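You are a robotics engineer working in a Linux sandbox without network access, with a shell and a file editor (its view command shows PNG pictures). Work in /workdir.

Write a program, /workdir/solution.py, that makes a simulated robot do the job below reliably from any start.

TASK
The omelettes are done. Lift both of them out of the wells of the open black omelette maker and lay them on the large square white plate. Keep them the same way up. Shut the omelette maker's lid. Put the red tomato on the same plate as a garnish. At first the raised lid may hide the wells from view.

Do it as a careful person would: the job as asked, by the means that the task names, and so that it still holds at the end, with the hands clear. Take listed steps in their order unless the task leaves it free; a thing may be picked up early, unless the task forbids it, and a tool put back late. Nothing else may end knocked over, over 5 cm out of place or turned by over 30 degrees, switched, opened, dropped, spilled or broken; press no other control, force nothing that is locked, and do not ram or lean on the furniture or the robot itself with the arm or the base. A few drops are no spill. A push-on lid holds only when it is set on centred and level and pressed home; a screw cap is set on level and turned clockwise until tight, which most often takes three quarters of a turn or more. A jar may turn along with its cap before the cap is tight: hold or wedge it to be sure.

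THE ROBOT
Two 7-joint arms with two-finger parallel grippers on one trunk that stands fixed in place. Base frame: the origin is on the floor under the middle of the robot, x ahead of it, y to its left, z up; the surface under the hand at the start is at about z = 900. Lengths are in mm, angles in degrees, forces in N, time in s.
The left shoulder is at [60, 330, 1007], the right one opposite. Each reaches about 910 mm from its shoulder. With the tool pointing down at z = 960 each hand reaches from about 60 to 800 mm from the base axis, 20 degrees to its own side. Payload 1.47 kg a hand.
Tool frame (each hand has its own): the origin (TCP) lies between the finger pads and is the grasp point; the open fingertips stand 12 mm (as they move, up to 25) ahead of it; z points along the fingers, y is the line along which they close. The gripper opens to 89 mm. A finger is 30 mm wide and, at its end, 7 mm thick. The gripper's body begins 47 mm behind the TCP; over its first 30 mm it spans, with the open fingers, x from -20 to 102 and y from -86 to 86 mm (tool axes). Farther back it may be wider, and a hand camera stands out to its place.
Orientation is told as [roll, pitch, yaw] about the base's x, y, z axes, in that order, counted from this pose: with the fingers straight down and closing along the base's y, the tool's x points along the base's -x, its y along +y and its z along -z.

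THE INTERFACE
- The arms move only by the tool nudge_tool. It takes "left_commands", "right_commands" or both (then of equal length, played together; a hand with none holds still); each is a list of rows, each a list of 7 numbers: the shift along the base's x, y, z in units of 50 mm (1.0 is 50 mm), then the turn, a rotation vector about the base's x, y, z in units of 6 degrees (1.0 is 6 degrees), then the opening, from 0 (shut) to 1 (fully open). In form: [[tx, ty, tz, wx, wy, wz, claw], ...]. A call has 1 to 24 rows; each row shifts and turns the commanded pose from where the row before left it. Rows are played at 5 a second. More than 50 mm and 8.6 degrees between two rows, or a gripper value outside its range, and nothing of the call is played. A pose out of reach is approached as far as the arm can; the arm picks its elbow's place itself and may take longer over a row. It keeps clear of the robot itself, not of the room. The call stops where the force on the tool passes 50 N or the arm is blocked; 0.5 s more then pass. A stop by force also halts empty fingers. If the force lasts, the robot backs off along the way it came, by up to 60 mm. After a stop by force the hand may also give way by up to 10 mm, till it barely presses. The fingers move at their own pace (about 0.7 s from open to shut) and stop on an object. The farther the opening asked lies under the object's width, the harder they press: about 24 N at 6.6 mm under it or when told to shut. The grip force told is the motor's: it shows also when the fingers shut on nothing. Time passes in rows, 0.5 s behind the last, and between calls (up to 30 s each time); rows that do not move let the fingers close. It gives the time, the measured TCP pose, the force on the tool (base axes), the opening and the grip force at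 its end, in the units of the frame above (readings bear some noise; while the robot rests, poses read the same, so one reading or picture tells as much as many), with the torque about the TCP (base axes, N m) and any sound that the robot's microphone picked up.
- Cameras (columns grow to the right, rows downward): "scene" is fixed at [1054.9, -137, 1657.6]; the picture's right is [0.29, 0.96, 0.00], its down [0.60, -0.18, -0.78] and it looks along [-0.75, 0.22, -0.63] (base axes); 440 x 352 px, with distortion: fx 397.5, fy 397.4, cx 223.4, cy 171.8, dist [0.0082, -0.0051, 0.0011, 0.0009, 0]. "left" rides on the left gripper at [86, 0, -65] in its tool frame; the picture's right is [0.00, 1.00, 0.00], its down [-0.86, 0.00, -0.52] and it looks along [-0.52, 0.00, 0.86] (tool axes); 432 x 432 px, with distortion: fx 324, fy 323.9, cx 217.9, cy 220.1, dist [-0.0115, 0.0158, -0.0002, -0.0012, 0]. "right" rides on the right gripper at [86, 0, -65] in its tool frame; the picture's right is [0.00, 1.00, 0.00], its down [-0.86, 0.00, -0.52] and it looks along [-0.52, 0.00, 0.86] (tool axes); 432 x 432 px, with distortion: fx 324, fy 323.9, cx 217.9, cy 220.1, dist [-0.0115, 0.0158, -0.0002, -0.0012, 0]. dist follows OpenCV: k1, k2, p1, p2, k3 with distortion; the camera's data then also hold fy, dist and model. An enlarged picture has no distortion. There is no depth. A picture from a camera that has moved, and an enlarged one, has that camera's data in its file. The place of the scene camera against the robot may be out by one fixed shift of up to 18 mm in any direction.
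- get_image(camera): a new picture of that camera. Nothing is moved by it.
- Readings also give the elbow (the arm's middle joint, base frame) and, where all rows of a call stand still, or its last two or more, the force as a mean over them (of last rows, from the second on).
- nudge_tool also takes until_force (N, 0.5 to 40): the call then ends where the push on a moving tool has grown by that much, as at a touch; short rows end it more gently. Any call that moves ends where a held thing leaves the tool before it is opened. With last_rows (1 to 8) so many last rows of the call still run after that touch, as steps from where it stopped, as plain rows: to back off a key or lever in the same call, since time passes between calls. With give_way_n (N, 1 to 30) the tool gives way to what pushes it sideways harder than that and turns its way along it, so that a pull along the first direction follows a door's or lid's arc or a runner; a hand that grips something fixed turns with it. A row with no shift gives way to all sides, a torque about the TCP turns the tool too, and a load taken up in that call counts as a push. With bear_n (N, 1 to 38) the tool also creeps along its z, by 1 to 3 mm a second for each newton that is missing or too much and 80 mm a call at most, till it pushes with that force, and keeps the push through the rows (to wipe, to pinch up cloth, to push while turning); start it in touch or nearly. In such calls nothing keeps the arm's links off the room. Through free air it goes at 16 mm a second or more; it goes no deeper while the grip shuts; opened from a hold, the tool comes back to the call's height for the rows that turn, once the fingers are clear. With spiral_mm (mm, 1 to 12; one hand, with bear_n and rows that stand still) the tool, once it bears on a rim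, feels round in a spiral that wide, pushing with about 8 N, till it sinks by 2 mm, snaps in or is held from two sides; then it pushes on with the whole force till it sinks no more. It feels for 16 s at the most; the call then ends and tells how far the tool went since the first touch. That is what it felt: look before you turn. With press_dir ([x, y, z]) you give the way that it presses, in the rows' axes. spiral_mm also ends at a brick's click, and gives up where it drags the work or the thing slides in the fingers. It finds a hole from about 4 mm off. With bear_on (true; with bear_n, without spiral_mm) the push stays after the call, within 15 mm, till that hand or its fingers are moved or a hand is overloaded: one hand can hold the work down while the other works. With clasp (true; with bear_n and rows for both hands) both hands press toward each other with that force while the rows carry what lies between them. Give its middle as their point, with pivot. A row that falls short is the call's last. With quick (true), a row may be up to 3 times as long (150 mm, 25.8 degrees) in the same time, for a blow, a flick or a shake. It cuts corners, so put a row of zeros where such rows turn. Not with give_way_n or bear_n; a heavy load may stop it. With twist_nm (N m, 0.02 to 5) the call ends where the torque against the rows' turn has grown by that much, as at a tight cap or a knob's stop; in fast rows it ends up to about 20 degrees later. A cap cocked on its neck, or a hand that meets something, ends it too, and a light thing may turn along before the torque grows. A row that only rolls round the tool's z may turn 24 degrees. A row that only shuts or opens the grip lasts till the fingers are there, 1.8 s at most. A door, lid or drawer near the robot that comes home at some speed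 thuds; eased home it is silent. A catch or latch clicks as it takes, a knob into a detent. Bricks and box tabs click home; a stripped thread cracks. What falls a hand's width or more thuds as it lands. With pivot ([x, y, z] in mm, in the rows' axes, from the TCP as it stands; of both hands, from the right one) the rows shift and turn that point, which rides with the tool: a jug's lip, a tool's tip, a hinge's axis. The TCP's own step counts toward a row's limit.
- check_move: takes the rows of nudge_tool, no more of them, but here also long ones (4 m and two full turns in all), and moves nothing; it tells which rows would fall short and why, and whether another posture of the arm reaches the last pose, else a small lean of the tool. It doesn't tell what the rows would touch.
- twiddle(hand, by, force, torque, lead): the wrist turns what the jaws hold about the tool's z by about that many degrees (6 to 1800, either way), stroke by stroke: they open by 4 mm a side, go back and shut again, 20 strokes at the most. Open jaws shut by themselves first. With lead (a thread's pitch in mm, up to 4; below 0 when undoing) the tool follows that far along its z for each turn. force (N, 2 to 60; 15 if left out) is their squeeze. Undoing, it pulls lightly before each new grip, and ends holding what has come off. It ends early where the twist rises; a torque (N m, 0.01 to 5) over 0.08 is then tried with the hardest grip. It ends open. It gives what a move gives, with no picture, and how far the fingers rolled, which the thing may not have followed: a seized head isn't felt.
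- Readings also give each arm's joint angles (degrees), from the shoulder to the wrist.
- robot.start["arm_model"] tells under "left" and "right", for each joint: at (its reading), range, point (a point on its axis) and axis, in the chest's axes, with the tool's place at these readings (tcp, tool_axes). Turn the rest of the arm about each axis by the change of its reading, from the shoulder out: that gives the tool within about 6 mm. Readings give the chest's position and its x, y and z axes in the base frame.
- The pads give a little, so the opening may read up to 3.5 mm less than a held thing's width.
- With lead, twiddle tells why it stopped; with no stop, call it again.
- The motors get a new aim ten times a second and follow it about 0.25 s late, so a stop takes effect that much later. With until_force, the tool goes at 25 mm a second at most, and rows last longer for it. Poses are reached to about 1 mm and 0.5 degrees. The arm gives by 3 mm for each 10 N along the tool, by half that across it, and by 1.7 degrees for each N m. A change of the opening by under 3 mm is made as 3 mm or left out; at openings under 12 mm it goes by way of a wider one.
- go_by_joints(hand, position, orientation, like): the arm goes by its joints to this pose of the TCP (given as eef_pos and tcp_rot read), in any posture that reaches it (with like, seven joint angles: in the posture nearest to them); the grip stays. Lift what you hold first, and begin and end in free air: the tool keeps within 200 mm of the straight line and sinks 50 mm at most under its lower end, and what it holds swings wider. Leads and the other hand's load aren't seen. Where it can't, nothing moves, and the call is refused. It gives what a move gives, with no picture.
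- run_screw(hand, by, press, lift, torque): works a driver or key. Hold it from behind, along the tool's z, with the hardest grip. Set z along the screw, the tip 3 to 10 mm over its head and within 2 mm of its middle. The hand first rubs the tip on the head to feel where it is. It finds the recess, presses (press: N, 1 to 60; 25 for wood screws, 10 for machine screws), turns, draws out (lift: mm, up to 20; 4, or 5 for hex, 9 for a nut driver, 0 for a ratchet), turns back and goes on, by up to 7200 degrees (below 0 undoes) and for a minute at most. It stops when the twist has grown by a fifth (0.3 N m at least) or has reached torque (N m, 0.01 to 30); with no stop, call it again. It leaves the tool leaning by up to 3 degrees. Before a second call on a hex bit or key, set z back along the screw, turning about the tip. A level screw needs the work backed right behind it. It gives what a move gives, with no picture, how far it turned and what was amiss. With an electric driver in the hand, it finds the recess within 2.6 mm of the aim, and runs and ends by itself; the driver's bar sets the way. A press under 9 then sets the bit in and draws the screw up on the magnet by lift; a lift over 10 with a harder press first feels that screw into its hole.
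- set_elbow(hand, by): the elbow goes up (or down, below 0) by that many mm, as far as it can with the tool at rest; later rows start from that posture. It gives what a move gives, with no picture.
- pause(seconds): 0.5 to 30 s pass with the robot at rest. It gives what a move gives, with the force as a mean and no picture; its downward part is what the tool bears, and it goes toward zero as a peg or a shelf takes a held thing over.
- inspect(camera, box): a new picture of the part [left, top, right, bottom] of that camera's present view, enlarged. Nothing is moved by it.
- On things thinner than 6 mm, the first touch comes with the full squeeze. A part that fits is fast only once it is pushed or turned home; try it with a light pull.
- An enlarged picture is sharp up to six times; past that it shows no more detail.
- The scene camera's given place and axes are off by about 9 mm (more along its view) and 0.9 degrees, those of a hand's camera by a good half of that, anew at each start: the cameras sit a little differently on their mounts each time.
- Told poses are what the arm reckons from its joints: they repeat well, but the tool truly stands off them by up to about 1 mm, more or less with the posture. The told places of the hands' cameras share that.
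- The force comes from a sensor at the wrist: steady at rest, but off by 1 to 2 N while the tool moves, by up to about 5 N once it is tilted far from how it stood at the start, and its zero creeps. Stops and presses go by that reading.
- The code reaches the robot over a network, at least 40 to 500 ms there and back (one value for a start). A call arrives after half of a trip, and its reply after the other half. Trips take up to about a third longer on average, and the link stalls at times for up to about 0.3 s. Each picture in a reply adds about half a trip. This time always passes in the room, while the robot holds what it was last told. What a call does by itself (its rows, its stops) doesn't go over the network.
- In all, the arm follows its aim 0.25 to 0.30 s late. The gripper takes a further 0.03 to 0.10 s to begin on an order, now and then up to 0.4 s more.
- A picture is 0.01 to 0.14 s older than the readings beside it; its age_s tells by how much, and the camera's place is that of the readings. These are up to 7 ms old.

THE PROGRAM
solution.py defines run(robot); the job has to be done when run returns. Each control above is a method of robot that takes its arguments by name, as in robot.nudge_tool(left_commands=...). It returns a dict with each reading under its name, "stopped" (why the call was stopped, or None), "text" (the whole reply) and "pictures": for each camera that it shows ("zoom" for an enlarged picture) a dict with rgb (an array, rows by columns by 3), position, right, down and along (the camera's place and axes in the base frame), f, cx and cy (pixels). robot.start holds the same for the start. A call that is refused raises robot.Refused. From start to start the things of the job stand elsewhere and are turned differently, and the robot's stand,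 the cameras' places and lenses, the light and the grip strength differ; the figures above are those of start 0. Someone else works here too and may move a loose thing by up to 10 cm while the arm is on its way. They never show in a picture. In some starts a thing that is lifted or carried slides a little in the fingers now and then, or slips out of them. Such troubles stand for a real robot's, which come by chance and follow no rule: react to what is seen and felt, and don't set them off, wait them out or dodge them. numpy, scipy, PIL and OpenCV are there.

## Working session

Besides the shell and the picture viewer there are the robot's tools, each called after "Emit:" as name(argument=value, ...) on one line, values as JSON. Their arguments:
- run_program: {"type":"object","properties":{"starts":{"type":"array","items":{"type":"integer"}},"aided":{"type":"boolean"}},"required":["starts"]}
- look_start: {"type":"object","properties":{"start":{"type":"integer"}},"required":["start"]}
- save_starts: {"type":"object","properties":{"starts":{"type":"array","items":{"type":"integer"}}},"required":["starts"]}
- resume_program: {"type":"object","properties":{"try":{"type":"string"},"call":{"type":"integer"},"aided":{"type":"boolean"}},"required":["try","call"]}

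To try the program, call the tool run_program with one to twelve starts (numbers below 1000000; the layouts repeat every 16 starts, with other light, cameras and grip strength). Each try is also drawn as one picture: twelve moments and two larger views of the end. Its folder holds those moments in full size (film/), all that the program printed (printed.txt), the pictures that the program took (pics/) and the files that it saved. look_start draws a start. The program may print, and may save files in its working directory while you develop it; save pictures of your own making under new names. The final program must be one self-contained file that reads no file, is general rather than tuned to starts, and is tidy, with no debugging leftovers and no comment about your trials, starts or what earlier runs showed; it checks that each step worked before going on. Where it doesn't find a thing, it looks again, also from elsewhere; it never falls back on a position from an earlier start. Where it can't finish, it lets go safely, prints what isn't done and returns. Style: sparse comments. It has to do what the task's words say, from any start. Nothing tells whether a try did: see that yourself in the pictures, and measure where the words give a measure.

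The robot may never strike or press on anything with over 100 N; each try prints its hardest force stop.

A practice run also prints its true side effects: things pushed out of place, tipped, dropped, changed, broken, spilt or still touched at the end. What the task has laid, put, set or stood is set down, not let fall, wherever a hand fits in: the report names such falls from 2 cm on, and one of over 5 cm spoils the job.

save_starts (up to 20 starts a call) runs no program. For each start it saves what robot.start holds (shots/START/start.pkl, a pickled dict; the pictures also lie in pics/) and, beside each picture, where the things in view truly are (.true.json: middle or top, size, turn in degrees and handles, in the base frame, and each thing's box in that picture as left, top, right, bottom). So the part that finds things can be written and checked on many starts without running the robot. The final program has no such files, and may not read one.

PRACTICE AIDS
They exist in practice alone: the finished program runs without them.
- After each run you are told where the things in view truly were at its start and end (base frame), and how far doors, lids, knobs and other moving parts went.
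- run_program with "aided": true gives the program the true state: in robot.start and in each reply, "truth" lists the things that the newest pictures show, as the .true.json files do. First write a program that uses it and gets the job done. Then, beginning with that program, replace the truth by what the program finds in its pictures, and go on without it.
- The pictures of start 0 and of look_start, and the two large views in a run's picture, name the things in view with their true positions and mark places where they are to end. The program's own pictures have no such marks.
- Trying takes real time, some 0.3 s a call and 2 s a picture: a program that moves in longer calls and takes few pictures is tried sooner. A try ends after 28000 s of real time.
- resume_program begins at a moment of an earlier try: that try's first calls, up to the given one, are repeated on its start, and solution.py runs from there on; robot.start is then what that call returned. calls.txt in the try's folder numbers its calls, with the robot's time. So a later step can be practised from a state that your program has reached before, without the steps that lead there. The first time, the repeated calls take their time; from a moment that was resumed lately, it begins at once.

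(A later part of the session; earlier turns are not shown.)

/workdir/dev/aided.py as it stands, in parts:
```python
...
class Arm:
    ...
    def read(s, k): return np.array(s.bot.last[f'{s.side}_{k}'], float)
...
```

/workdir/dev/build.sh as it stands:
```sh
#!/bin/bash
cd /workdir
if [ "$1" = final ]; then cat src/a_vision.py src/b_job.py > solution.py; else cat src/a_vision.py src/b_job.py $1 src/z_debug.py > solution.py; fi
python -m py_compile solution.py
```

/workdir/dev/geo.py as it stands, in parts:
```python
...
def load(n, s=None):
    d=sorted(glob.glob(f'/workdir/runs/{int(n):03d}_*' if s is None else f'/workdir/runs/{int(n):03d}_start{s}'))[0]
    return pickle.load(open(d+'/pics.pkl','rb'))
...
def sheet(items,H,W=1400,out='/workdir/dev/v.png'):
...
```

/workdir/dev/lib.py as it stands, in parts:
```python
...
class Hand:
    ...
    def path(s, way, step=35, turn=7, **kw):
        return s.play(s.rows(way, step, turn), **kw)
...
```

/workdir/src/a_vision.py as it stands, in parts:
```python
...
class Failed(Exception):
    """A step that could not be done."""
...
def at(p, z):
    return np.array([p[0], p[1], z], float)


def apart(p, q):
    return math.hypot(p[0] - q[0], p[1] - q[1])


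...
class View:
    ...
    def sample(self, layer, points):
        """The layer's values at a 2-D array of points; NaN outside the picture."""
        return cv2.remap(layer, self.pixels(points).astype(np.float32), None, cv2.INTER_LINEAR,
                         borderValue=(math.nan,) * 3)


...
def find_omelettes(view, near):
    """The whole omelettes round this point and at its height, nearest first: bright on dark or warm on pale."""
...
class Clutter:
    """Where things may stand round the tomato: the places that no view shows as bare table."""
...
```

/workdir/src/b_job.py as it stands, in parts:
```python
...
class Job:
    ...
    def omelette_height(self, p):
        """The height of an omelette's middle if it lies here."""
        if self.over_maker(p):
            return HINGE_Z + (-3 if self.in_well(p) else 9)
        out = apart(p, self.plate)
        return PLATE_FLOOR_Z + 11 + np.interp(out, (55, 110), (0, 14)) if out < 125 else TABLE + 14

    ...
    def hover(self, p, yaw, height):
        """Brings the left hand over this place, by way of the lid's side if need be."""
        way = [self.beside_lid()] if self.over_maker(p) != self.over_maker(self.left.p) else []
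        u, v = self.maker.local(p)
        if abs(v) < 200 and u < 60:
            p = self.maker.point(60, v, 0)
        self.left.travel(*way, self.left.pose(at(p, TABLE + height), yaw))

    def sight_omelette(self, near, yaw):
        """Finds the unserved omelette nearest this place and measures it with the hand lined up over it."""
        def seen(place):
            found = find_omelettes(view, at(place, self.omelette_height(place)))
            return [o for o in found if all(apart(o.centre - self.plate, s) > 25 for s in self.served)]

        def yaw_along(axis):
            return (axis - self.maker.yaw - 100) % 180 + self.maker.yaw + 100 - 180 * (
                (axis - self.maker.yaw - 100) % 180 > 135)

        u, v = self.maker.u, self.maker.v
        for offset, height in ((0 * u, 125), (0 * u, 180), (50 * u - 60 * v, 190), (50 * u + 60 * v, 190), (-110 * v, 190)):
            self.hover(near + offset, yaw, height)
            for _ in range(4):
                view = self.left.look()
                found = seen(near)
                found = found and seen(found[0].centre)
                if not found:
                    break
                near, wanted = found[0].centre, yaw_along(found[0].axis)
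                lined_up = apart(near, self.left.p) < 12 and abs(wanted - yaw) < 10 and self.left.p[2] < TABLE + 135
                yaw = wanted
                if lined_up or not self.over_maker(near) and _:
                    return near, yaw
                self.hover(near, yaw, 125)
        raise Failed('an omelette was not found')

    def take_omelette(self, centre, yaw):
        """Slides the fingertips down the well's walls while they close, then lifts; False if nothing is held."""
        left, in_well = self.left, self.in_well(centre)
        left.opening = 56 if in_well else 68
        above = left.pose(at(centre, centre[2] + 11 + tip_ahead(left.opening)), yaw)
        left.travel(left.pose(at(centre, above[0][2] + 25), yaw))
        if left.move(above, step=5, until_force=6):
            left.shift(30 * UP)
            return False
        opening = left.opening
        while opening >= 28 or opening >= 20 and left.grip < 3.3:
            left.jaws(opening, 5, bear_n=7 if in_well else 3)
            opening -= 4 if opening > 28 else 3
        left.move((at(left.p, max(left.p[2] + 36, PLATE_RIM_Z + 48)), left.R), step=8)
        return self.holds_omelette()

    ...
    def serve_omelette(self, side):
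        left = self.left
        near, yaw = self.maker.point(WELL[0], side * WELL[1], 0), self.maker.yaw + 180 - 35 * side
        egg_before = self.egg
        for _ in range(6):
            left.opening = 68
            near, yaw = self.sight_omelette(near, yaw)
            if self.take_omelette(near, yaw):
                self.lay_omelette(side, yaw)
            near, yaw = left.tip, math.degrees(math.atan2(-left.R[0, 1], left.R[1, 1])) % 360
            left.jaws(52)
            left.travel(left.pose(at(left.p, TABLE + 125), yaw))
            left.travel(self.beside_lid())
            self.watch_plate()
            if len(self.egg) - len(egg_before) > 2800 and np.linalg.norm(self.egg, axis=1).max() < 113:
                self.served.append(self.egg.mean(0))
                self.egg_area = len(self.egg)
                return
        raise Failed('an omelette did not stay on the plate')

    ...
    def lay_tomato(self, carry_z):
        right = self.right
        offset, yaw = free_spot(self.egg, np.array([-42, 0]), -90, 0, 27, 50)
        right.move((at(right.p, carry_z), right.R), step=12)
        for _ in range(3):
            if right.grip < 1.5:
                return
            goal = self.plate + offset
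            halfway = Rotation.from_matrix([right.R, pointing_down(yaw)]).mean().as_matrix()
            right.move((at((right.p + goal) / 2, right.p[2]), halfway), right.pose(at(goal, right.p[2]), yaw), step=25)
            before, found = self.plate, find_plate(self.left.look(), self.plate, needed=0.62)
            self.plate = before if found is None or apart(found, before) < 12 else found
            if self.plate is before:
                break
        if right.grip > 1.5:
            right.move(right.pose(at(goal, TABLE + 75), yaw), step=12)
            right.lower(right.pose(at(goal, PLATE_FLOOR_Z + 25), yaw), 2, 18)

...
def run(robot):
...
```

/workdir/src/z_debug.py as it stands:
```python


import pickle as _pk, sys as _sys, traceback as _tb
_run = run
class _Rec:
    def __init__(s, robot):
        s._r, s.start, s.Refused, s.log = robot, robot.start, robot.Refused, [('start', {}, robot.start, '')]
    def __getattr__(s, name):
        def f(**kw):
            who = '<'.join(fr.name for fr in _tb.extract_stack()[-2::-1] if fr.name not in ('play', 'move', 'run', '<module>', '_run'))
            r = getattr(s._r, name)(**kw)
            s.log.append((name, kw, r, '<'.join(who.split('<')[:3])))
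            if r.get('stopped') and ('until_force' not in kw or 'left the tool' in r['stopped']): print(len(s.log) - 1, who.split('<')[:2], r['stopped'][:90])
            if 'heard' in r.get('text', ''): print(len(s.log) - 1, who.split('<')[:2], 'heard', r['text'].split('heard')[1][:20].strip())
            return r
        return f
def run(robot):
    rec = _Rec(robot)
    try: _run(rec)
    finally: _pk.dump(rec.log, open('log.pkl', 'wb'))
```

```bash
cd /workdir; python - <<'EOF'
s=open('src/b_job.py').read()
a=s.index('    def sight_omelette('); b=s.index('    def take_omelette(')
s=s[:a]+'''    def see_omelette(self, view, near):
        """The omelette nearest this place that is not served yet, or None."""
        for _ in range(2):
            found = [o for o in find_omelettes(view, at(near, self.omelette_height(near)))
                     if all(apart(o.centre - self.plate, spot) > 25 for spot in self.served)]
            if not found:
                return None
            near = found[0].centre
        return found[0]

    def sight_omelette(self, near, yaw):
        """Finds an omelette at or round this place, and measures it again with the hand lined up over it."""
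        maker = self.maker
        for u, v, height in ((0, 0, 125), (0, 0, 180), (50, -60, 190), (50, 60, 190), (0, -110, 190)):
            self.hover(near + u * maker.u + v * maker.v, yaw, height)
            for look in range(3):
                found = self.see_omelette(self.left.look(), near)
                if found is None:
                    break
                near, last_yaw, yaw = found.centre, yaw, (found.axis - maker.yaw - 90) % 180 + maker.yaw + 90
                if look == 2 or height == 125 and apart(near, self.left.p) < 12 and abs(yaw - last_yaw) < 10:
                    return near, yaw
                self.hover(near, yaw, height := 125)
        raise Failed('an omelette was not found')

'''+s[b:]
s=s.replace("                self.egg_area = len(self.egg)\n","").replace("-90, 0, 27, 50)","-90, 0, 24, 50)")
open('src/b_job.py','w').write(s)
EOF
dev/build.sh
cat > dev/log.py <<'EOF'
import sys,pickle,glob,numpy as np
sys.path[:0]=['/workdir/dev']
from geo import sheet
np.set_printoptions(precision=1,suppress=True,linewidth=200)
def getlog(spec):
    r,_,s=spec.partition(':')
    return pickle.load(open(sorted(glob.glob(f'/workdir/runs/{int(r):03d}_start{s or "*"}'))[0]+'/log.pkl','rb'))
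if __name__=='__main__':
    L=getlog(sys.argv[1])
    if sys.argv[2]=='pics':
        idx=[int(a) for a in sys.argv[4:]] or [i for i,e in enumerate(L) if e[0]=='get_image']
        sheet([(f'{i} {L[i][3].split("<")[1] if "<" in L[i][3] else ""}',next(iter(L[i][2]['pictures'].values()))['rgb']) for i in idx],int(sys.argv[3]))
    else:
        a,b=int(sys.argv[2]),int(sys.argv[3])
        for i,(n,kw,r,who) in enumerate(L):
            if not a<=i<=b: continue
            if n=='nudge_tool':
                sd='left' if 'left_commands' in kw else 'right'
                print(i,r['clock'],sd[0],'<'.join(who.split('<')[:2]),np.array(r[sd+'_eef_pos']),np.array(r[sd+'_tcp_rot']).round(),'F',np.array(r[sd+'_wrist_force']),'w',r[sd+'_width'],'g',r[sd+'_grip_force'],(r['stopped'] or '')[26:60],'THUD' if 'heard' in r['text'] else '')
            else: print(i,n,kw if n!='start' else '',who.split('<')[1:2])
EOF
```

```text
(no output)
```

Emit:
run_program(starts=[32,43])

```text
start 32: the program ran to its end; ended at 206 s after 105 calls; force stops 0; side effects: none; picture: runs/018_start32/film.png
truly, at the start (base frame, mm): omelette middle [575.0, 162.0, 948.0]; square dinner plate middle [445.0, -35.0, 915.0], turned 89.0 degrees; omelette middle [598.0, 262.0, 948.0]; omelette maker lid middle [489.0, 233.0, 1038.0], turned to 99.0 degrees (shut 0.0, open 99.0); tomato middle [389.0, -233.0, 934.0]; omelette maker switch middle [469.0, 238.0, 1032.0], turned to -11.0 degrees (shut -11.0, open 11.0); spinach leaf middle [546.0, -177.0, 979.0], turned -167.0 degrees; spinach leaf middle [559.0, -184.0, 975.0], turned -8.0 degrees; spinach leaf middle [564.0, -185.0, 970.0], turned -38.0 degrees; spinach leaf middle [554.0, -203.0, 968.0], turned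 -20.0 degrees; spinach leaf middle [553.0, -179.0, 954.0], turned 68.0 degrees; spinach leaf middle [571.0, -215.0, 984.0], turned 131.0 degrees; spinach leaf middle [595.0, -179.0, 988.0], turned -95.0 degrees; spinach leaf middle [578.0, -153.0, 958.0], turned -119.0 degrees; spinach leaf middle [588.0, -189.0, 978.0], turned -87.0 degrees; spinach leaf middle [598.0, -159.0, 971.0], turned 100.0 degrees
truly, at the end (base frame, mm): omelette middle [462.0, -68.0, 919.0]; square dinner plate middle [447.0, -31.0, 915.0], turned 90.0 degrees; omelette middle [460.0, 8.0, 920.0]; omelette maker lid middle [605.0, 211.0, 970.0], turned to -0.0 degrees (shut 0.0, open 99.0); tomato middle [397.0, -30.0, 942.0]; omelette maker switch middle [603.0, 211.0, 991.0], turned to -11.0 degrees (shut -11.0, open 11.0); parsley bunch middle [566.0, 443.0, 962.0], turned 90.0 degrees; small whisk middle [427.0, -379.0, 982.0], turned 91.0 degrees; leaf-shaped mat middle [545.0, 408.0, 901.0], its own corners [[761.0, 250.0, 902.0], [696.0, 491.0, 901.0], [455.0, 595.0, 901.0], [424.0, 243.0, 901.0]], 100% lying open; omelette maker cord middle [472.0, 528.0, 917.0]; omelette maker middle [622.0, 207.0, 932.0], turned 77.0 degrees; measuring jug middle [446.0, -365.0, 941.0], turned -112.0 degrees; spinach leaf middle [546.0, -177.0, 979.0], turned -167.0 degrees; spinach leaf middle [571.0, -215.0, 984.0], turned 131.0 degrees; spinach leaf middle [554.0, -203.0, 968.0], turned -20.0 degrees; spinach leaf middle [559.0, -184.0, 975.0], turned -8.0 degrees
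truly, parts that move: omelette maker lid turns from 0 (shut) to 99 (open) degrees: 99 at the start, -0 to 99 on the way, -0 at the end; omelette maker switch turns from -11 (shut) to 11 (open) degrees: -11 at the start, -11 to -11 on the way, -11 at the end
70 ['jaws', 'lower_lid'] heard : thud
Both omelettes and the tomato are on the plate, and the lid is shut.

start 43: the program ran to its end; ended at 180 s after 92 calls; force stops 0; side effects: none; picture: runs/018_start43/film.png
truly, at the start (base frame, mm): omelette middle [525.0, 162.0, 948.0]; square dinner plate middle [396.0, -34.0, 915.0], turned 89.0 degrees; omelette middle [548.0, 262.0, 948.0]; omelette maker lid middle [439.0, 233.0, 1038.0], turned to 99.0 degrees (shut 0.0, open 99.0); tomato middle [518.0, -374.0, 934.0]; omelette maker switch middle [419.0, 238.0, 1032.0], turned to -11.0 degrees (shut -11.0, open 11.0); small whisk middle [377.0, -379.0, 982.0], turned 91.0 degrees; measuring jug middle [396.0, -365.0, 941.0], turned -112.0 degrees; spinach leaf middle [521.0, -215.0, 984.0], turned 131.0 degrees; spinach leaf middle [496.0, -177.0, 979.0], turned -167.0 degrees; spinach leaf middle [504.0, -203.0, 968.0], turned -20.0 degrees; spinach leaf middle [532.0, -244.0, 970.0], turned 97.0 degrees; spinach leaf middle [539.0, -227.0, 977.0], turned 142.0 degrees; spinach leaf middle [509.0, -184.0, 975.0], turned -8.0 degrees; spinach leaf middle [516.0, -230.0, 958.0], turned 164.0 degrees; spinach leaf middle [555.0, -231.0, 984.0], turned 132.0 degrees
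truly, at the end (base frame, mm): omelette middle [410.0, -58.0, 919.0]; square dinner plate middle [399.0, -28.0, 915.0], turned 90.0 degrees; omelette middle [414.0, 15.0, 921.0]; omelette maker lid middle [556.0, 207.0, 970.0], turned to -0.0 degrees (shut 0.0, open 99.0); tomato middle [518.0, -374.0, 934.0]; small whisk middle [377.0, -379.0, 982.0], turned 91.0 degrees; spinach leaf middle [532.0, -244.0, 970.0], turned 97.0 degrees; spinach leaf middle [555.0, -231.0, 984.0], turned 132.0 degrees; spinach leaf middle [521.0, -215.0, 984.0], turned 131.0 degrees; spinach leaf middle [539.0, -227.0, 977.0], turned 142.0 degrees; spinach leaf middle [539.0, -245.0, 963.0], turned 13.0 degrees; measuring jug middle [396.0, -365.0, 941.0], turned -112.0 degrees; spinach leaf middle [516.0, -230.0, 958.0], turned 164.0 degrees; spinach leaf middle [577.0, -235.0, 961.0], turned -132.0 degrees; spinach leaf middle [563.0, -245.0, 947.0], turned 78.0 degrees; spinach leaf middle [545.0, -179.0, 988.0], turned -95.0 degrees
truly, parts that move: omelette maker lid turns from 0 (shut) to 99 (open) degrees: 99 at the start, -0 to 99 on the way, -0 at the end; omelette maker switch turns from -11 (shut) to 11 (open) degrees: -11 at the start, -11 to -11 on the way, -11 at the end
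73 ['jaws', 'lower_lid'] heard : thud
Stopped: the right arm did not get through (out of reach). Not done: putting the tomato on the plate.
```

```bash
cd /workdir; python dev/log.py 18:32 9 105 | cut -c1-150; python dev/log.py 18:43 82 92
```

```text
9 20.6 l travel<serve_omelettes [ 583.8  209.8 1100.8] [  0.   0. 169.] F [-0.2  0.   0.2] w 88.8 g 0.1  
10 23.2 l travel<serve_omelettes [ 587.2  214.1 1058.9] [  0.   0. 169.] F [0.  0.1 0.3] w 88.8 g 0.1  
11 25.1 l travel<hover [ 578.8  164.1 1024.5] [  -0.   -0. -156.] F [ 0.  -0.1  0.1] w 68.1 g 0.1  
12 get_image {'camera': 'left'} ['sight_omelette']
13 26.7 l travel<take_omelette [ 576.9  162.2 1009.3] [  -0.   -0. -156.] F [-0.1 -0.1  0.4] w 55.9 g 0.0  
14 28.7 l take_omelette<serve_omelette [575.9 161.9 983.3] [   0.    0. -155.] F [0.1 0.  0.3] w 55.9 g 0.1  
15 30.6 l jaws<take_omelette [577.3 160.8 974.1] [   1.    1. -155.] F [-0.8 -0.5  6.1] w 56.4 g 1.1  
16 33.2 l jaws<take_omelette [576.5 160.9 971.8] [   0.    1. -155.] F [-1.2 -0.4  7. ] w 52.0 g 0.9  
17 35.2 l jaws<take_omelette [576.5 161.9 969.8] [   0.    0. -155.] F [-0.7 -0.3  6.5] w 44.9 g 0.0  
18 38.0 l jaws<take_omelette [576.5 161.7 966.8] [   0.    0. -155.] F [-0.8 -0.4  5.1] w 43.7 g 0.1  
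19 40.2 l jaws<take_omelette [576.3 162.1 966.5] [   0.    0. -155.] F [-2.   0.5  6.8] w 36.8 g 0.8  
20 42.1 l jaws<take_omelette [576.3 162.1 966.5] [   0.    0. -155.] F [-2.1  0.5  7. ] w 36.8 g 0.7  
21 44.4 l jaws<take_omelette [576.5 162.6 964. ] [   0.    1. -155.] F [-0.9  0.4  6.1] w 30.8 g 2.6  
22 46.5 l jaws<take_omelette [577.  162.  963.9] [   1.    1. -155.] F [-1.3  0.1  7.8] w 28.8 g 2.8  
23 48.5 l jaws<take_omelette [577.2 161.2 964.1] [   0.    1. -156.] F [ 0.9 -1.2  6.1] w 26.5 g 4.5  
24 50.4 l take_omelette<serve_omelette [575.7 162.3 995.8] [   0.    0. -156.] F [ 0.2  0.3 -0.5] w 26.0 g 3.0  
25 52.0 l lay_omelette<serve_omelette [562.7  81.8 996. ] [  -0.    0. -155.] F [ 0.4  0.4 -0.5] w 26.0 g 3.0  
26 54.6 l lay_omelette<serve_omelette [461.2 -70.1 972.3] [   0.    0. -160.] F [ 0.2  0.1 -0.3] w 26.0 g 3.4  
27 get_image {'camera': 'right'} ['lay_omelette']
28 59.0 l lower<lay_omelette [462.4 -69.8 937.7] [   0.    0. -160.] F [0.4 0.2 0.2] w 26.0 g 3.2 nd): the force on the tool changed 
29 60.3 l jaws<serve_omelette [462.4 -69.8 937.8] [   0.    0. -160.] F [0.4 0.3 0. ] w 52.0 g 0.1  
30 61.7 l travel<serve_omelette [ 462.5  -69.6 1025. ] [   0.    0. -160.] F [ 0.2  0.3 -0.1] w 52.0 g 0.0  
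31 63.5 l travel<serve_omelette [ 564.    65.9 1040.3] [  0.   0. 168.] F [0.4 0.  0.7] w 52.0 g 0.1  
32 get_image {'camera': 'right'} ['watch_plate']
33 66.6 l travel<hover [ 598.6  263.6 1024.6] [  0.  -0. 133.] F [ 0.1 -0.2  0.2] w 68.1 g 0.0  
34 get_image {'camera': 'left'} ['sight_omelette']
35 68.2 l travel<take_omelette [ 598.7  260.7 1009.1] [ -0.  -0. 131.] F [ 0.2 -0.1  0.2] w 55.9 g 0.1  
36 70.5 l take_omelette<serve_omelette [598.1 260.1 983.5] [ -0.  -0. 130.] F [0.2 0.1 0. ] w 55.9 g 0.0  
37 72.3 l jaws<take_omelette [597.9 260.7 974.5] [ -0.   0. 130.] F [-1.7  0.7  5.9] w 55.9 g 0.8  
38 74.7 l jaws<take_omelette [598.6 261.3 971.6] [ -0.   0. 130.] F [-1.5  1.7  7.1] w 49.7 g 0.8  
39 77.4 l jaws<take_omelette [598.3 261.2 969.6] [ -1.   0. 130.] F [-1.   1.2  6.7] w 43.7 g 0.7  
40 79.2 l jaws<take_omelette [598.4 261.2 969.6] [ -1.   0. 130.] F [-1.2  1.2  7. ] w 43.7 g 0.7  
41 81.2 l jaws<take_omelette [598.5 260.  968.6] [ -0.   0. 130.] F [-0.9  0.4  6.5] w 40.0 g 0.9  
42 83.8 l jaws<take_omelette [598.4 260.2 966.4] [ -0.   0. 130.] F [-2.9  0.7  8.4] w 35.6 g 0.4  
43 85.8 l jaws<take_omelette [598.7 260.1 964.7] [ -0.   0. 130.] F [-2.2  0.7  7.2] w 32.4 g 0.8  
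44 87.9 l jaws<take_omelette [599.5 261.2 964.7] [ -0.   0. 130.] F [0.7 2.  7.4] w 26.0 g 3.8  
45 89.7 l take_omelette<serve_omelette [598.  260.  996.7] [  0.   0. 130.] F [ 0.2  0.2 -0.6] w 25.3 g 2.8  
46 92.2 l lay_omelette<serve_omelette [563.   82.2 996.6] [ -0.   0. 130.] F [ 0.9  0.2 -0.5] w 25.3 g 2.7  
47 94.2 l lay_omelette<serve_omelette [460.2   7.5 971.6] [ -0.  -0. 160.] F [ 0.5  0.2 -0.5] w 25.3 g 2.6  
48 get_image {'camera': 'right'} ['lay_omelette']
49 98.7 l lower<lay_omelette [461.5   7.9 939. ] [ -0.   0. 160.] F [ 0.5 -0.7  1.2] w 25.3 g 3.1 nd): the force on the tool changed 
50 99.9 l jaws<serve_omelette [461.8   8.2 939.3] [ -0.   0. 160.] F [-1.3 -0.3  2. ] w 52.4 g 0.2  
51 101.3 l travel<serve_omelette [ 462.     8.  1024.5] [  0.   0. 160.] F [ 0.4  0.2 -0.3] w 52.4 g 0.1  
52 103.0 l travel<serve_omelette [ 563.4   66.  1040.9] [  0.   0. 168.] F [0.7 0.1 0. ] w 52.4 g 0.1  
53 get_image {'camera': 'right'} ['watch_plate']
54 107.6 l travel<serve_omelettes [ 309.2  148.6 1238.3] [-0. -0. 72.] F [ 0.2  0.  -0.5] w 52.4 g 0.0  
55 110.8 l travel<locate_lid [ 333.   266.7 1260.9] [  0.  -0. -12.] F [0.2 0.  0. ] w 88.8 g 0.2  
56 get_image {'camera': 'left'} ['locate_lid']
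57 116.3 l travel<lower_lid [ 433.1  245.3 1187.5] [-55.   0.  78.] F [ 0.   0.  -0.1] w 49.9 g 0.0  
58 119.3 l lower_lid<shut_lid [ 471.4  238.6 1161.5] [-55.   0.  78.] F [-0.2  0.5 -0.7] w 49.9 g 0.1  
59 121.5 l jaws<lower_lid [ 471.9  238.2 1160.7] [-54.  -0.  78.] F [ 0.  -0.2 -0.4] w 26.0 g 28.2  
60 123.0 l lower_lid<shut_lid [ 502.8  232.2 1165.7] [-54.   0.  78.] F [-2.7  1.7 -3.2] w 26.9 g 28.0  
61 124.4 l lower_lid<shut_lid [ 536.9  224.2 1163.9] [-54.   0.  78.] F [-2.1 -0.2  0.5] w 27.6 g 27.8  
62 125.8 l lower_lid<shut_lid [ 571.3  217.  1155.4] [-54.   0.  78.] F [-0.9 -1.6  0.4] w 27.1 g 28.6  
63 127.3 l lower_lid<shut_lid [ 604.   210.6 1142.2] [-54.   0.  78.] F [ 0.  -0.8 -0.2] w 26.5 g 28.1  
64 128.7 l lower_lid<shut_lid [ 632.1  204.4 1123.7] [-54.   0.  78.] F [-1.2 -1.8  1.7] w 25.3 g 28.0  
65 130.2 l lower_lid<shut_lid [ 658.4  198.8 1099.3] [-54.   0.  78.] F [ 1.  -1.5 -0.1] w 26.9 g 28.2  
66 131.6 l lower_lid<shut_lid [ 681.6  193.8 1071.7] [-42.   0.  78.] F [-1.2 -1.1 -4.3] w 26.5 g 27.9  
67 133.1 l lower_lid<shut_lid [ 698.5  190.4 1043. ] [-30.   0.  78.] F [-2.6 -1.5 -2.8] w 26.0 g 28.0  
68 134.5 l lower_lid<shut_lid [ 708.6  188.6 1016.6] [-20.   0.  78.] F [-0.5 -1.8 -1.8] w 25.5 g 28.0  
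69 136.8 l lower_lid<shut_lid [ 712.2  188.1 1002.6] [-19.   0.  79.] F [ 4.3 -1.8 -1.2] w 26.0 g 28.3 d): the force on the tool changed  
70 139.6 l jaws<lower_lid [ 711.8  187.8 1001.8] [-20.   0.  78.] F [ 0.1  0.2 -0.2] w 28.8 g 0.1  THUD
71 141.1 l jaws<lower_lid [ 711.8  187.9 1001.8] [-20.   0.  78.] F [ 0.3  0.4 -0.1] w 31.5 g 0.1  
72 142.7 l jaws<lower_lid [ 711.8  187.9 1001.8] [-20.   0.  78.] F [ 0.4  0.4 -0.2] w 34.7 g 0.0  
73 144.2 l jaws<lower_lid [ 711.8  187.9 1001.8] [-20.   0.  78.] F [0.4 0.2 0.1] w 37.5 g 0.0  
74 145.8 l jaws<lower_lid [ 711.8  187.9 1001.8] [-20.   0.  78.] F [0.2 0.2 0. ] w 40.7 g 0.1  
75 147.2 l shift<lower_lid [ 690.3  191.8 1058.5] [-20.   0.  78.] F [0.2 0.1 0.1] w 40.7 g 0.1  
76 148.7 l travel<lid_rests_shut [ 697.4  191.9 1027.3] [-20.   0.  78.] F [ 0.3  0.3 -0.2] w 0.0 g 17.8  
77 152.7 l lid_rests_shut<shut_lid [710.8 189.  993. ] [-20.   0.  78.] F [-0.2  0.5  1.1] w 0.0 g 17.7 nd): the force on the tool changed 
78 153.9 l travel<lid_rests_shut [ 695.7  190.9 1027.7] [-20.  -0.  78.] F [ 0.1 -0.2 -0.1] w 0.0 g 17.7  
79 158.5 l travel<shut_lid [ 366.5  320.1 1239. ] [  0.   0. -12.] F [ 0.3  0.1 -0.1] w 88.8 g 0.0  
80 get_image {'camera': 'right'} ['watch_plate']
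81 160.6 r travel<take_tomato [ 337.5 -232.5 1200.4] [  0.   0. -10.] F [-0.1 -0.2  0.5] w 88.8 g 0.0  
82 get_image {'camera': 'right'} ['take_tomato']
83 164.5 r travel<take_tomato [ 386.8 -231.8 1149.2] [  -0.   -0. -100.] F [-0.1  0.   0. ] w 88.8 g 0.1  
84 get_image {'camera': 'right'} ['take_tomato']
85 168.5 r travel<take_tomato [ 388.1 -233.6 1115.6] [  0.   0. -15.] F [0.  0.3 0.2] w 88.8 g 0.1  
86 172.6 r take_tomato<garnish [ 387.7 -231.7 1038.7] [ -0.  -0. -15.] F [ 0.  -0.1  0.1] w 88.8 g 0.0  
87 get_image {'camera': 'right'} ['take_tomato']
88 175.8 r take_tomato<garnish [ 388.3 -233.1  995.1] [ -0.  -0. -15.] F [0.  0.  0.3] w 88.8 g 0.2  
89 get_image {'camera': 'right'} ['take_tomato']
90 179.5 r take_tomato<garnish [ 389.  -234.1  940.9] [  0.   0. -15.] F [0.  0.1 0.1] w 88.8 g 0.0  
91 180.7 r jaws<take_tomato [ 388.9 -234.1  940.8] [  0.   0. -15.] F [0.  0.2 0.2] w 75.9 g 0.0  
92 182.3 r jaws<take_tomato [ 388.9 -234.1  940.8] [  0.   0. -15.] F [0.  0.1 0.1] w 72.9 g 0.1  
93 183.8 r jaws<take_tomato [ 388.9 -234.1  940.8] [  0.   0. -15.] F [0.  0.2 0.1] w 69.9 g 0.1  
94 185.4 r jaws<take_tomato [ 388.9 -234.   941. ] [  0.   0. -15.] F [0.2 0.6 0.4] w 67.2 g 0.2  
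95 186.6 r jaws<take_tomato [ 389.  -233.9  941.3] [  0.   0. -15.] F [0.2 0.4 0.9] w 65.5 g 3.8  
96 188.3 r lay_tomato<garnish [ 388.5 -233.9  985.5] [  0.   0. -15.] F [-0.2  0.  -1.8] w 65.1 g 3.3  
97 191.6 r lay_tomato<garnish [396.2 -30.9 985.6] [  0.  -0. -90.] F [ 0.   0.  -1.6] w 65.1 g 3.5  
98 get_image {'camera': 'left'} ['lay_tomato']
99 193.2 r lay_tomato<garnish [395.6 -31.8 974.8] [ -0.  -0. -90.] F [-0.1  0.1 -1.5] w 65.1 g 3.1  
100 196.3 r lower<lay_tomato [396.3 -30.2 949.8] [  0.   0. -90.] F [-0.2 -0.3 -0.3] w 65.5 g 3.2 and): the force on the tool change 
101 197.5 r jaws<garnish [396.3 -30.3 950. ] [  0.   0. -90.] F [-0.2 -0.1  0.2] w 80.5 g 0.1  
102 199.3 r travel<garnish [ 395.7  -30.7 1114.5] [  0.   0. -90.] F [-0.2 -0.2  0.2] w 80.5 g 0.0  
103 201.2 r travel<garnish [ 395.8  -30.1 1170.5] [  -0.   -0. -120.] F [-0.1  0.1  0.2] w 80.5 g 0.2  
104 205.4 r travel<watch_plate [ 254.7 -220.6 1260.5] [15.  1. -5.] F [-0.2  0.3 -0.2] w 88.8 g 0.1  
105 get_image {'camera': 'right'} ['watch_plate']
82 167.1 l travel<shut_lid [ 315.1  318.2 1239.2] [  0.  -0. -13.] F [0.  0.4 0.3] w 88.4 g 0.0  
83 get_image {'camera': 'right'} ['watch_plate']
84 170.1 r travel<search_tomato [ 377.3 -320.7 1229.9] [  0.   0. -10.] F [ 0.8 -0.3  0. ] w 88.8 g 0.1  
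85 get_image {'camera': 'right'} ['search_tomato']
86 172.3 r travel<take_tomato [ 462.9 -365.3 1200.3] [ -0.   0. -10.] F [ 0.  -0.2 -0.3] w 88.8 g 0.1  
87 get_image {'camera': 'right'} ['take_tomato']
88 175.4 r travel<take_tomato [ 489.1 -366.4 1173.4] [ -0.  -0. -56.] F [ 0.3 -0.1  0.2] w 88.8 g 0.0  
89 176.5 l jaws<let_go [ 315.6  318.4 1239.2] [  0.   0. -12.] F [-0.2  0.6  0.2] w 88.4 g 0.1  
90 177.6 l let_go<_run_code [ 315.6  318.4 1239.1] [  0.   0. -12.] F [-0.2  0.5  0.3] w 88.4 g 0.0  
91 178.8 r jaws<let_go [ 488.7 -366.2 1173.7] [ -0.  -0. -56.] F [ 0.2  0.1 -0.1] w 88.8 g 0.1  
92 179.9 r let_go<_run_code [ 488.7 -366.2 1173.7] [ -0.  -0. -56.] F [ 0.3  0.  -0.1] w 88.8 g 0.0  
```

View /workdir/runs/018_start32/film.png

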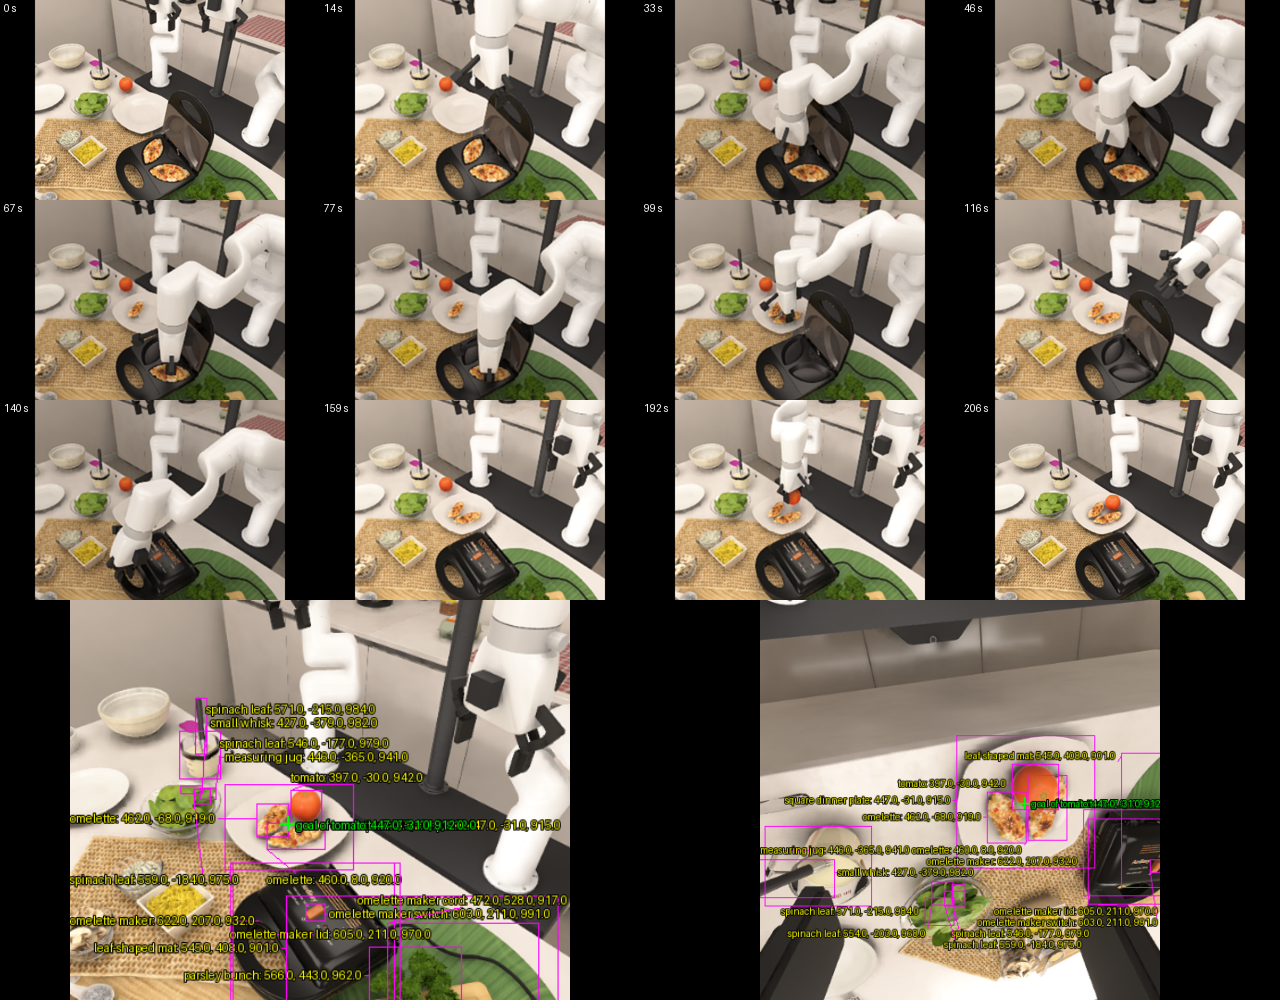

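```bash
cd /workdir; python - <<'EOF'
import sys; sys.path.insert(0,'dev')
from log import *
L=getlog('18:43')
for i in (84,86,88): print(L[i][2]['right_joint angles'],L[i][2]['right_elbow'],len(L[i][1]['right_commands']))
print(L[88][2]['text'][:900]); print(np.array(L[88][1]['right_commands']).sum(0)*[50,50,50,6,6,6,1])
print(L[0][2]['arm_model']['right']['range'], L[0][2]['right_joint angles'])
EOF
cat > dev/replay.py <<'EOF'
# replay a logged run through the present sources, as far as the calls agree in kind
import sys,types; sys.path.insert(0,'/workdir/dev')
from log import *
src=open('/workdir/src/a_vision.py').read()+open('/workdir/src/b_job.py').read()
S=types.ModuleType('S'); exec(compile(src,'S','exec'),S.__dict__)
class Done(BaseException): pass
class Fake:
    class Refused(Exception): pass
    def __init__(s,L): s.L,s.i,s.start=L,0,L[0][2]
    def __getattr__(s,n):
        def f(**kw):
            s.i+=1
            if s.i>=len(s.L) or s.L[s.i][0]!=n: raise Done(s.i)
            return s.L[s.i][2]
        return f
def spy(F,names):
    for n in names:
        def w(f,n):
            def g(*a,**k):
                r=f(*a,**k); print(F.i,n,(r.origin,round(r.yaw,1)) if isinstance(r,S.Frame) else len(r) if n=='egg_on_plate' else (r[0],round(float(r[2]),2)) if n=='find_mount' else r); return r
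            return g
        setattr(S,n,w(getattr(S,n),n))
if __name__=='__main__':
    F=Fake(getlog(sys.argv[1])); spy(F,sys.argv[2:])
    try: S.run(F)
    except Done as e: print('ends at',e)
EOF
python dev/replay.py 18:43 find_mount find_plate find_lid egg_on_plate free_spot find_tomato
```

```text
[-83.9, -42.5, 41.0, 91.2, 30.7, 120.0, 155.2] [76.0, -159.1, 1249.9] 6
[-98.2, -33.3, 59.5, 85.5, 30.1, 110.0, 158.0] [125.0, -199.0, 1266.1] 3
[-151.2, -79.5, 25.4, 80.2, 85.8, 154.7, 175.3] [315.9, -215.1, 1107.0] 13
clock: 175.4
left_eef_pos: [315.8, 318.3, 1239.1]
left_tcp_rot: [0.2, 0.0, -12.4]
left_wrist_force: [-0.2, 0.6, 0.1]
left_torque: [-0.09, -0.02, 0.0]
left_width: 88.4
left_grip_force: 0.0
left_joint angles: [47.4, -36.2, -21.7, 98.4, -14.2, 115.2, -168.9]
left_elbow: [-16.0, 442.0, 1272.1]
right_eef_pos: [489.1, -366.4, 1173.4]
right_tcp_rot: [-0.1, -0.2, -56.1]
right_wrist_force: [0.3, -0.1, 0.2]
right_torque: [0.01, 0.03, 0.0]
right_width: 88.8
right_grip_force: 0.0
right_joint angles: [-151.2, -79.5, 25.4, 80.2, 85.8, 154.7, 175.3]
right_elbow: [315.9, -215.1, 1107.0]
right hand out of reach, approached as far as the arm can: row 8 (row 8: joint 7 at its end (1 is at the shoulder); short by 6.0 mm and 7.0 degrees)
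right joints allow a turn about the tool's z of: [0.0, -360.0]
chest position: [-0.0, 0.0, 1006.9]
chest axes: [[1.0, 0.0001, 0.0], [-0.0001, 1.0, 0.0], [0.0, 0.0, 1.0]]
[ 51.1  -1.8 -50.3   0.1  -0.2 -89.9  13. ]
[[-175.0, 175.0], [-116.0, 118.0], [-175.0, 175.0], [-3.0, 181.0], [-175.0, 175.0], [-95.0, 178.0], [-175.0, 175.0]] [-64.4, -36.0, 29.9, 88.9, 20.1, 121.8, 151.6]
0 find_mount (array([ 85.9,  -3.3, -63.2]), 0.77)
0 find_mount (array([ 83.1,  -5.6, -65.9]), 0.4)
0 find_plate None
2 find_mount (array([ 83. ,  -5.5, -65.9]), 0.45)
2 find_plate [392. -29.   0.]
4 find_mount (array([ 83. ,  -5.5, -65.8]), 0.44)
4 find_plate [393. -29.   0.]
4 egg_on_plate 0
4 find_lid (array([471.8, 227.5,   0. ]), np.float64(-9.2))
6 find_mount (array([ 86. ,  -3.2, -63.2]), 0.78)
6 find_lid (array([469.5, 225.3,   0. ]), np.float64(-12.0))
8 find_mount (array([ 86. ,  -3.3, -63.2]), 0.77)
10 find_mount (array([ 85.9,  -3.2, -63.3]), 0.77)
26 free_spot (array([ 18., -36.,   0.]), 200)
29 find_mount (array([ 83. ,  -5.5, -65.8]), 0.44)
29 find_plate [392. -27.   0.]
34 find_mount (array([ 83. ,  -5.5, -65.8]), 0.44)
34 find_plate [393. -26.   0.]
34 egg_on_plate 4525
47 free_spot (array([24., 42.,  0.]), 160)
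50 find_plate [393. -25.   0.]
56 find_plate [396. -20.   0.]
56 egg_on_plate 10374
59 find_mount (array([ 85.9,  -3.2, -63.3]), 0.77)
59 find_lid (array([469.5, 224.1,   0. ]), np.float64(-12.2))
83 find_plate [397. -20.   0.]
83 egg_on_plate 10495
83 find_tomato None
85 find_tomato [ 512.7 -366.2  933.5]
87 find_tomato [ 514.  -367.1  933.5]
Stopped: the right arm did not get through (out of reach). Not done: putting the tomato on the plate.
```

```bash
cd /workdir; python - <<'EOF'
import pickle,numpy as np
for s in range(32):
    st=pickle.load(open(f'shots/{s}/start.pkl','rb'))
    print(s,np.round(st['left_joint angles']).astype(int),np.round(st['right_joint angles']).astype(int),end='\n' if s%2 else '   ')
EOF
cat > dev/u6.py <<'EOF'
from replay import *
F=Fake(getlog(sys.argv[1])); items=[]
old=S.Clutter.yaws
def yaws(self,tcp,*a):
    for v,b in self.maps: items.extend([('',v.rgb),('',np.nan_to_num(b,nan=.5)*255)])
    for z in(929,961,988):
        t=np.arange(-150,151.); P=np.stack([*np.meshgrid(t,t),0*np.zeros((301,301))],-1)[...,[1,0,2]]+S.at(tcp,z)
        items.append((z,np.nan_to_num(np.fmin.reduce([v.sample(b,P) for v,b in self.maps]),nan=.3)*255))
    r=old(self,tcp,*a); print(r); return r
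S.Clutter.yaws=yaws
try: S.run(F)
except Done: pass
sheet(items,300,1200)
EOF
cd dev; python u6.py 18:32
```

```text
0 [  67  -33  -24   90  -14  119 -140] [  41   -7    5   74    1  114 -134]   1 [  40  -20    0   85    0  114 -139] [  39  -15    3   81    1  114 -138]
2 [  48  -25   -6   89   -3  116 -138] [  40  -14    3   80    1  114 -137]   3 [  58  -24  -12   82   -5  121 -135] [  43  -14    1   80    0  114 -136]
4 [  88  -36  -32   88  -21  122 -130] [  34    7    8   57   -1  116 -138]   5 [  48  -14  -14   80   -4  114 -147] [  41  -16    1   82    0  114 -138]
6 [  56  -25  -20   81  -10  122 -147] [  42   -7    4   73    1  114 -133]   7 [  43  -17   -1   83    0  114 -138] [  76  -19  -32   81  -11  115 -139]
8 [  66  -18  -26   82   -9  115 -142] [  40  -15    2   82    1  114 -138]   9 [  40  -16   -8   82   -2  114 -149] [  46  -17   -3   83   -1  114 -137]
10 [  45  -14   -3   70   -1  124 -139] [  42   -8    4   75    1  114 -134]   11 [  48  -18   -6   74   -2  124 -139] [  82  -49  -32   98  -29  123 -138]
12 [  70  -30  -26   88  -14  118 -140] [  40  -14    3   80    1  114 -137]   13 [  74  -29  -28   87  -15  118 -138] [  43   -7    4   73    1  114 -133]
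14 [  69  -30  -25   89  -14  118 -140] [  41   -9    4   76    1  114 -135]   15 [  77  -30  -29   87  -16  119 -136] [  44  -18   -2   83   -1  114 -138]
16 [  61  -32  -21   91  -13  119 -143] [  41   -9    4   76    1  114 -135]   17 [  81  -31  -31   87  -17  119 -135] [  41  -13    1   74    0  119 -138]
18 [  39  -23   -1   83   -1  120 -142] [  40   -8    3   68    0  121 -137]   19 [  57  -22  -20   85   -8  115 -146] [  42   -9    4   75    1  114 -134]
20 [  48  -19  -14   84   -5  114 -148] [  44    5   -4   60    0  116 -140]   21 [  78  -21  -33   82  -12  116 -138] [  40  -12    3   79    1  114 -136]
22 [  56  -17  -12   68   -4  129 -138] [  40  -12    3   79    1  114 -136]   23 [  47  -15   -5   69   -2  125 -139] [  47  -14   -4   72   -1  123 -138]
24 [  45  -14   -3   70   -1  124 -139] [  38  -15    4   81    1  114 -138]   25 [  53  -18  -18   83   -6  114 -146] [  42   -9    4   75    1  114 -134]
26 [  47  -18  -14   83   -4  114 -148] [  46  -18   -3   84   -1  114 -137]   27 [  49  -26   -7   78   -4  127 -140] [ 102  -43  -51   82  -39  122 -143]
28 [  56  -28  -10   91   -5  117 -136] [  42  -10    3   76    0  114 -135]   29 [  48  -22   -7   75   -3  127 -140] [  40  -11    4   77    1  114 -136]
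30 [  60  -25  -22   87  -10  116 -144] [  37   -6    6   66    1  121 -136]   31 [  63  -20  -24   83   -9  115 -143] [  40  -12    4   78    1  114 -136]
[-15, -90, -75, -165, -120, -30, -195, -60, -105, -240, -45, -180, -135, -225, -210, -150, -255]
Both omelettes and the tomato are on the plate, and the lid is shut.
```

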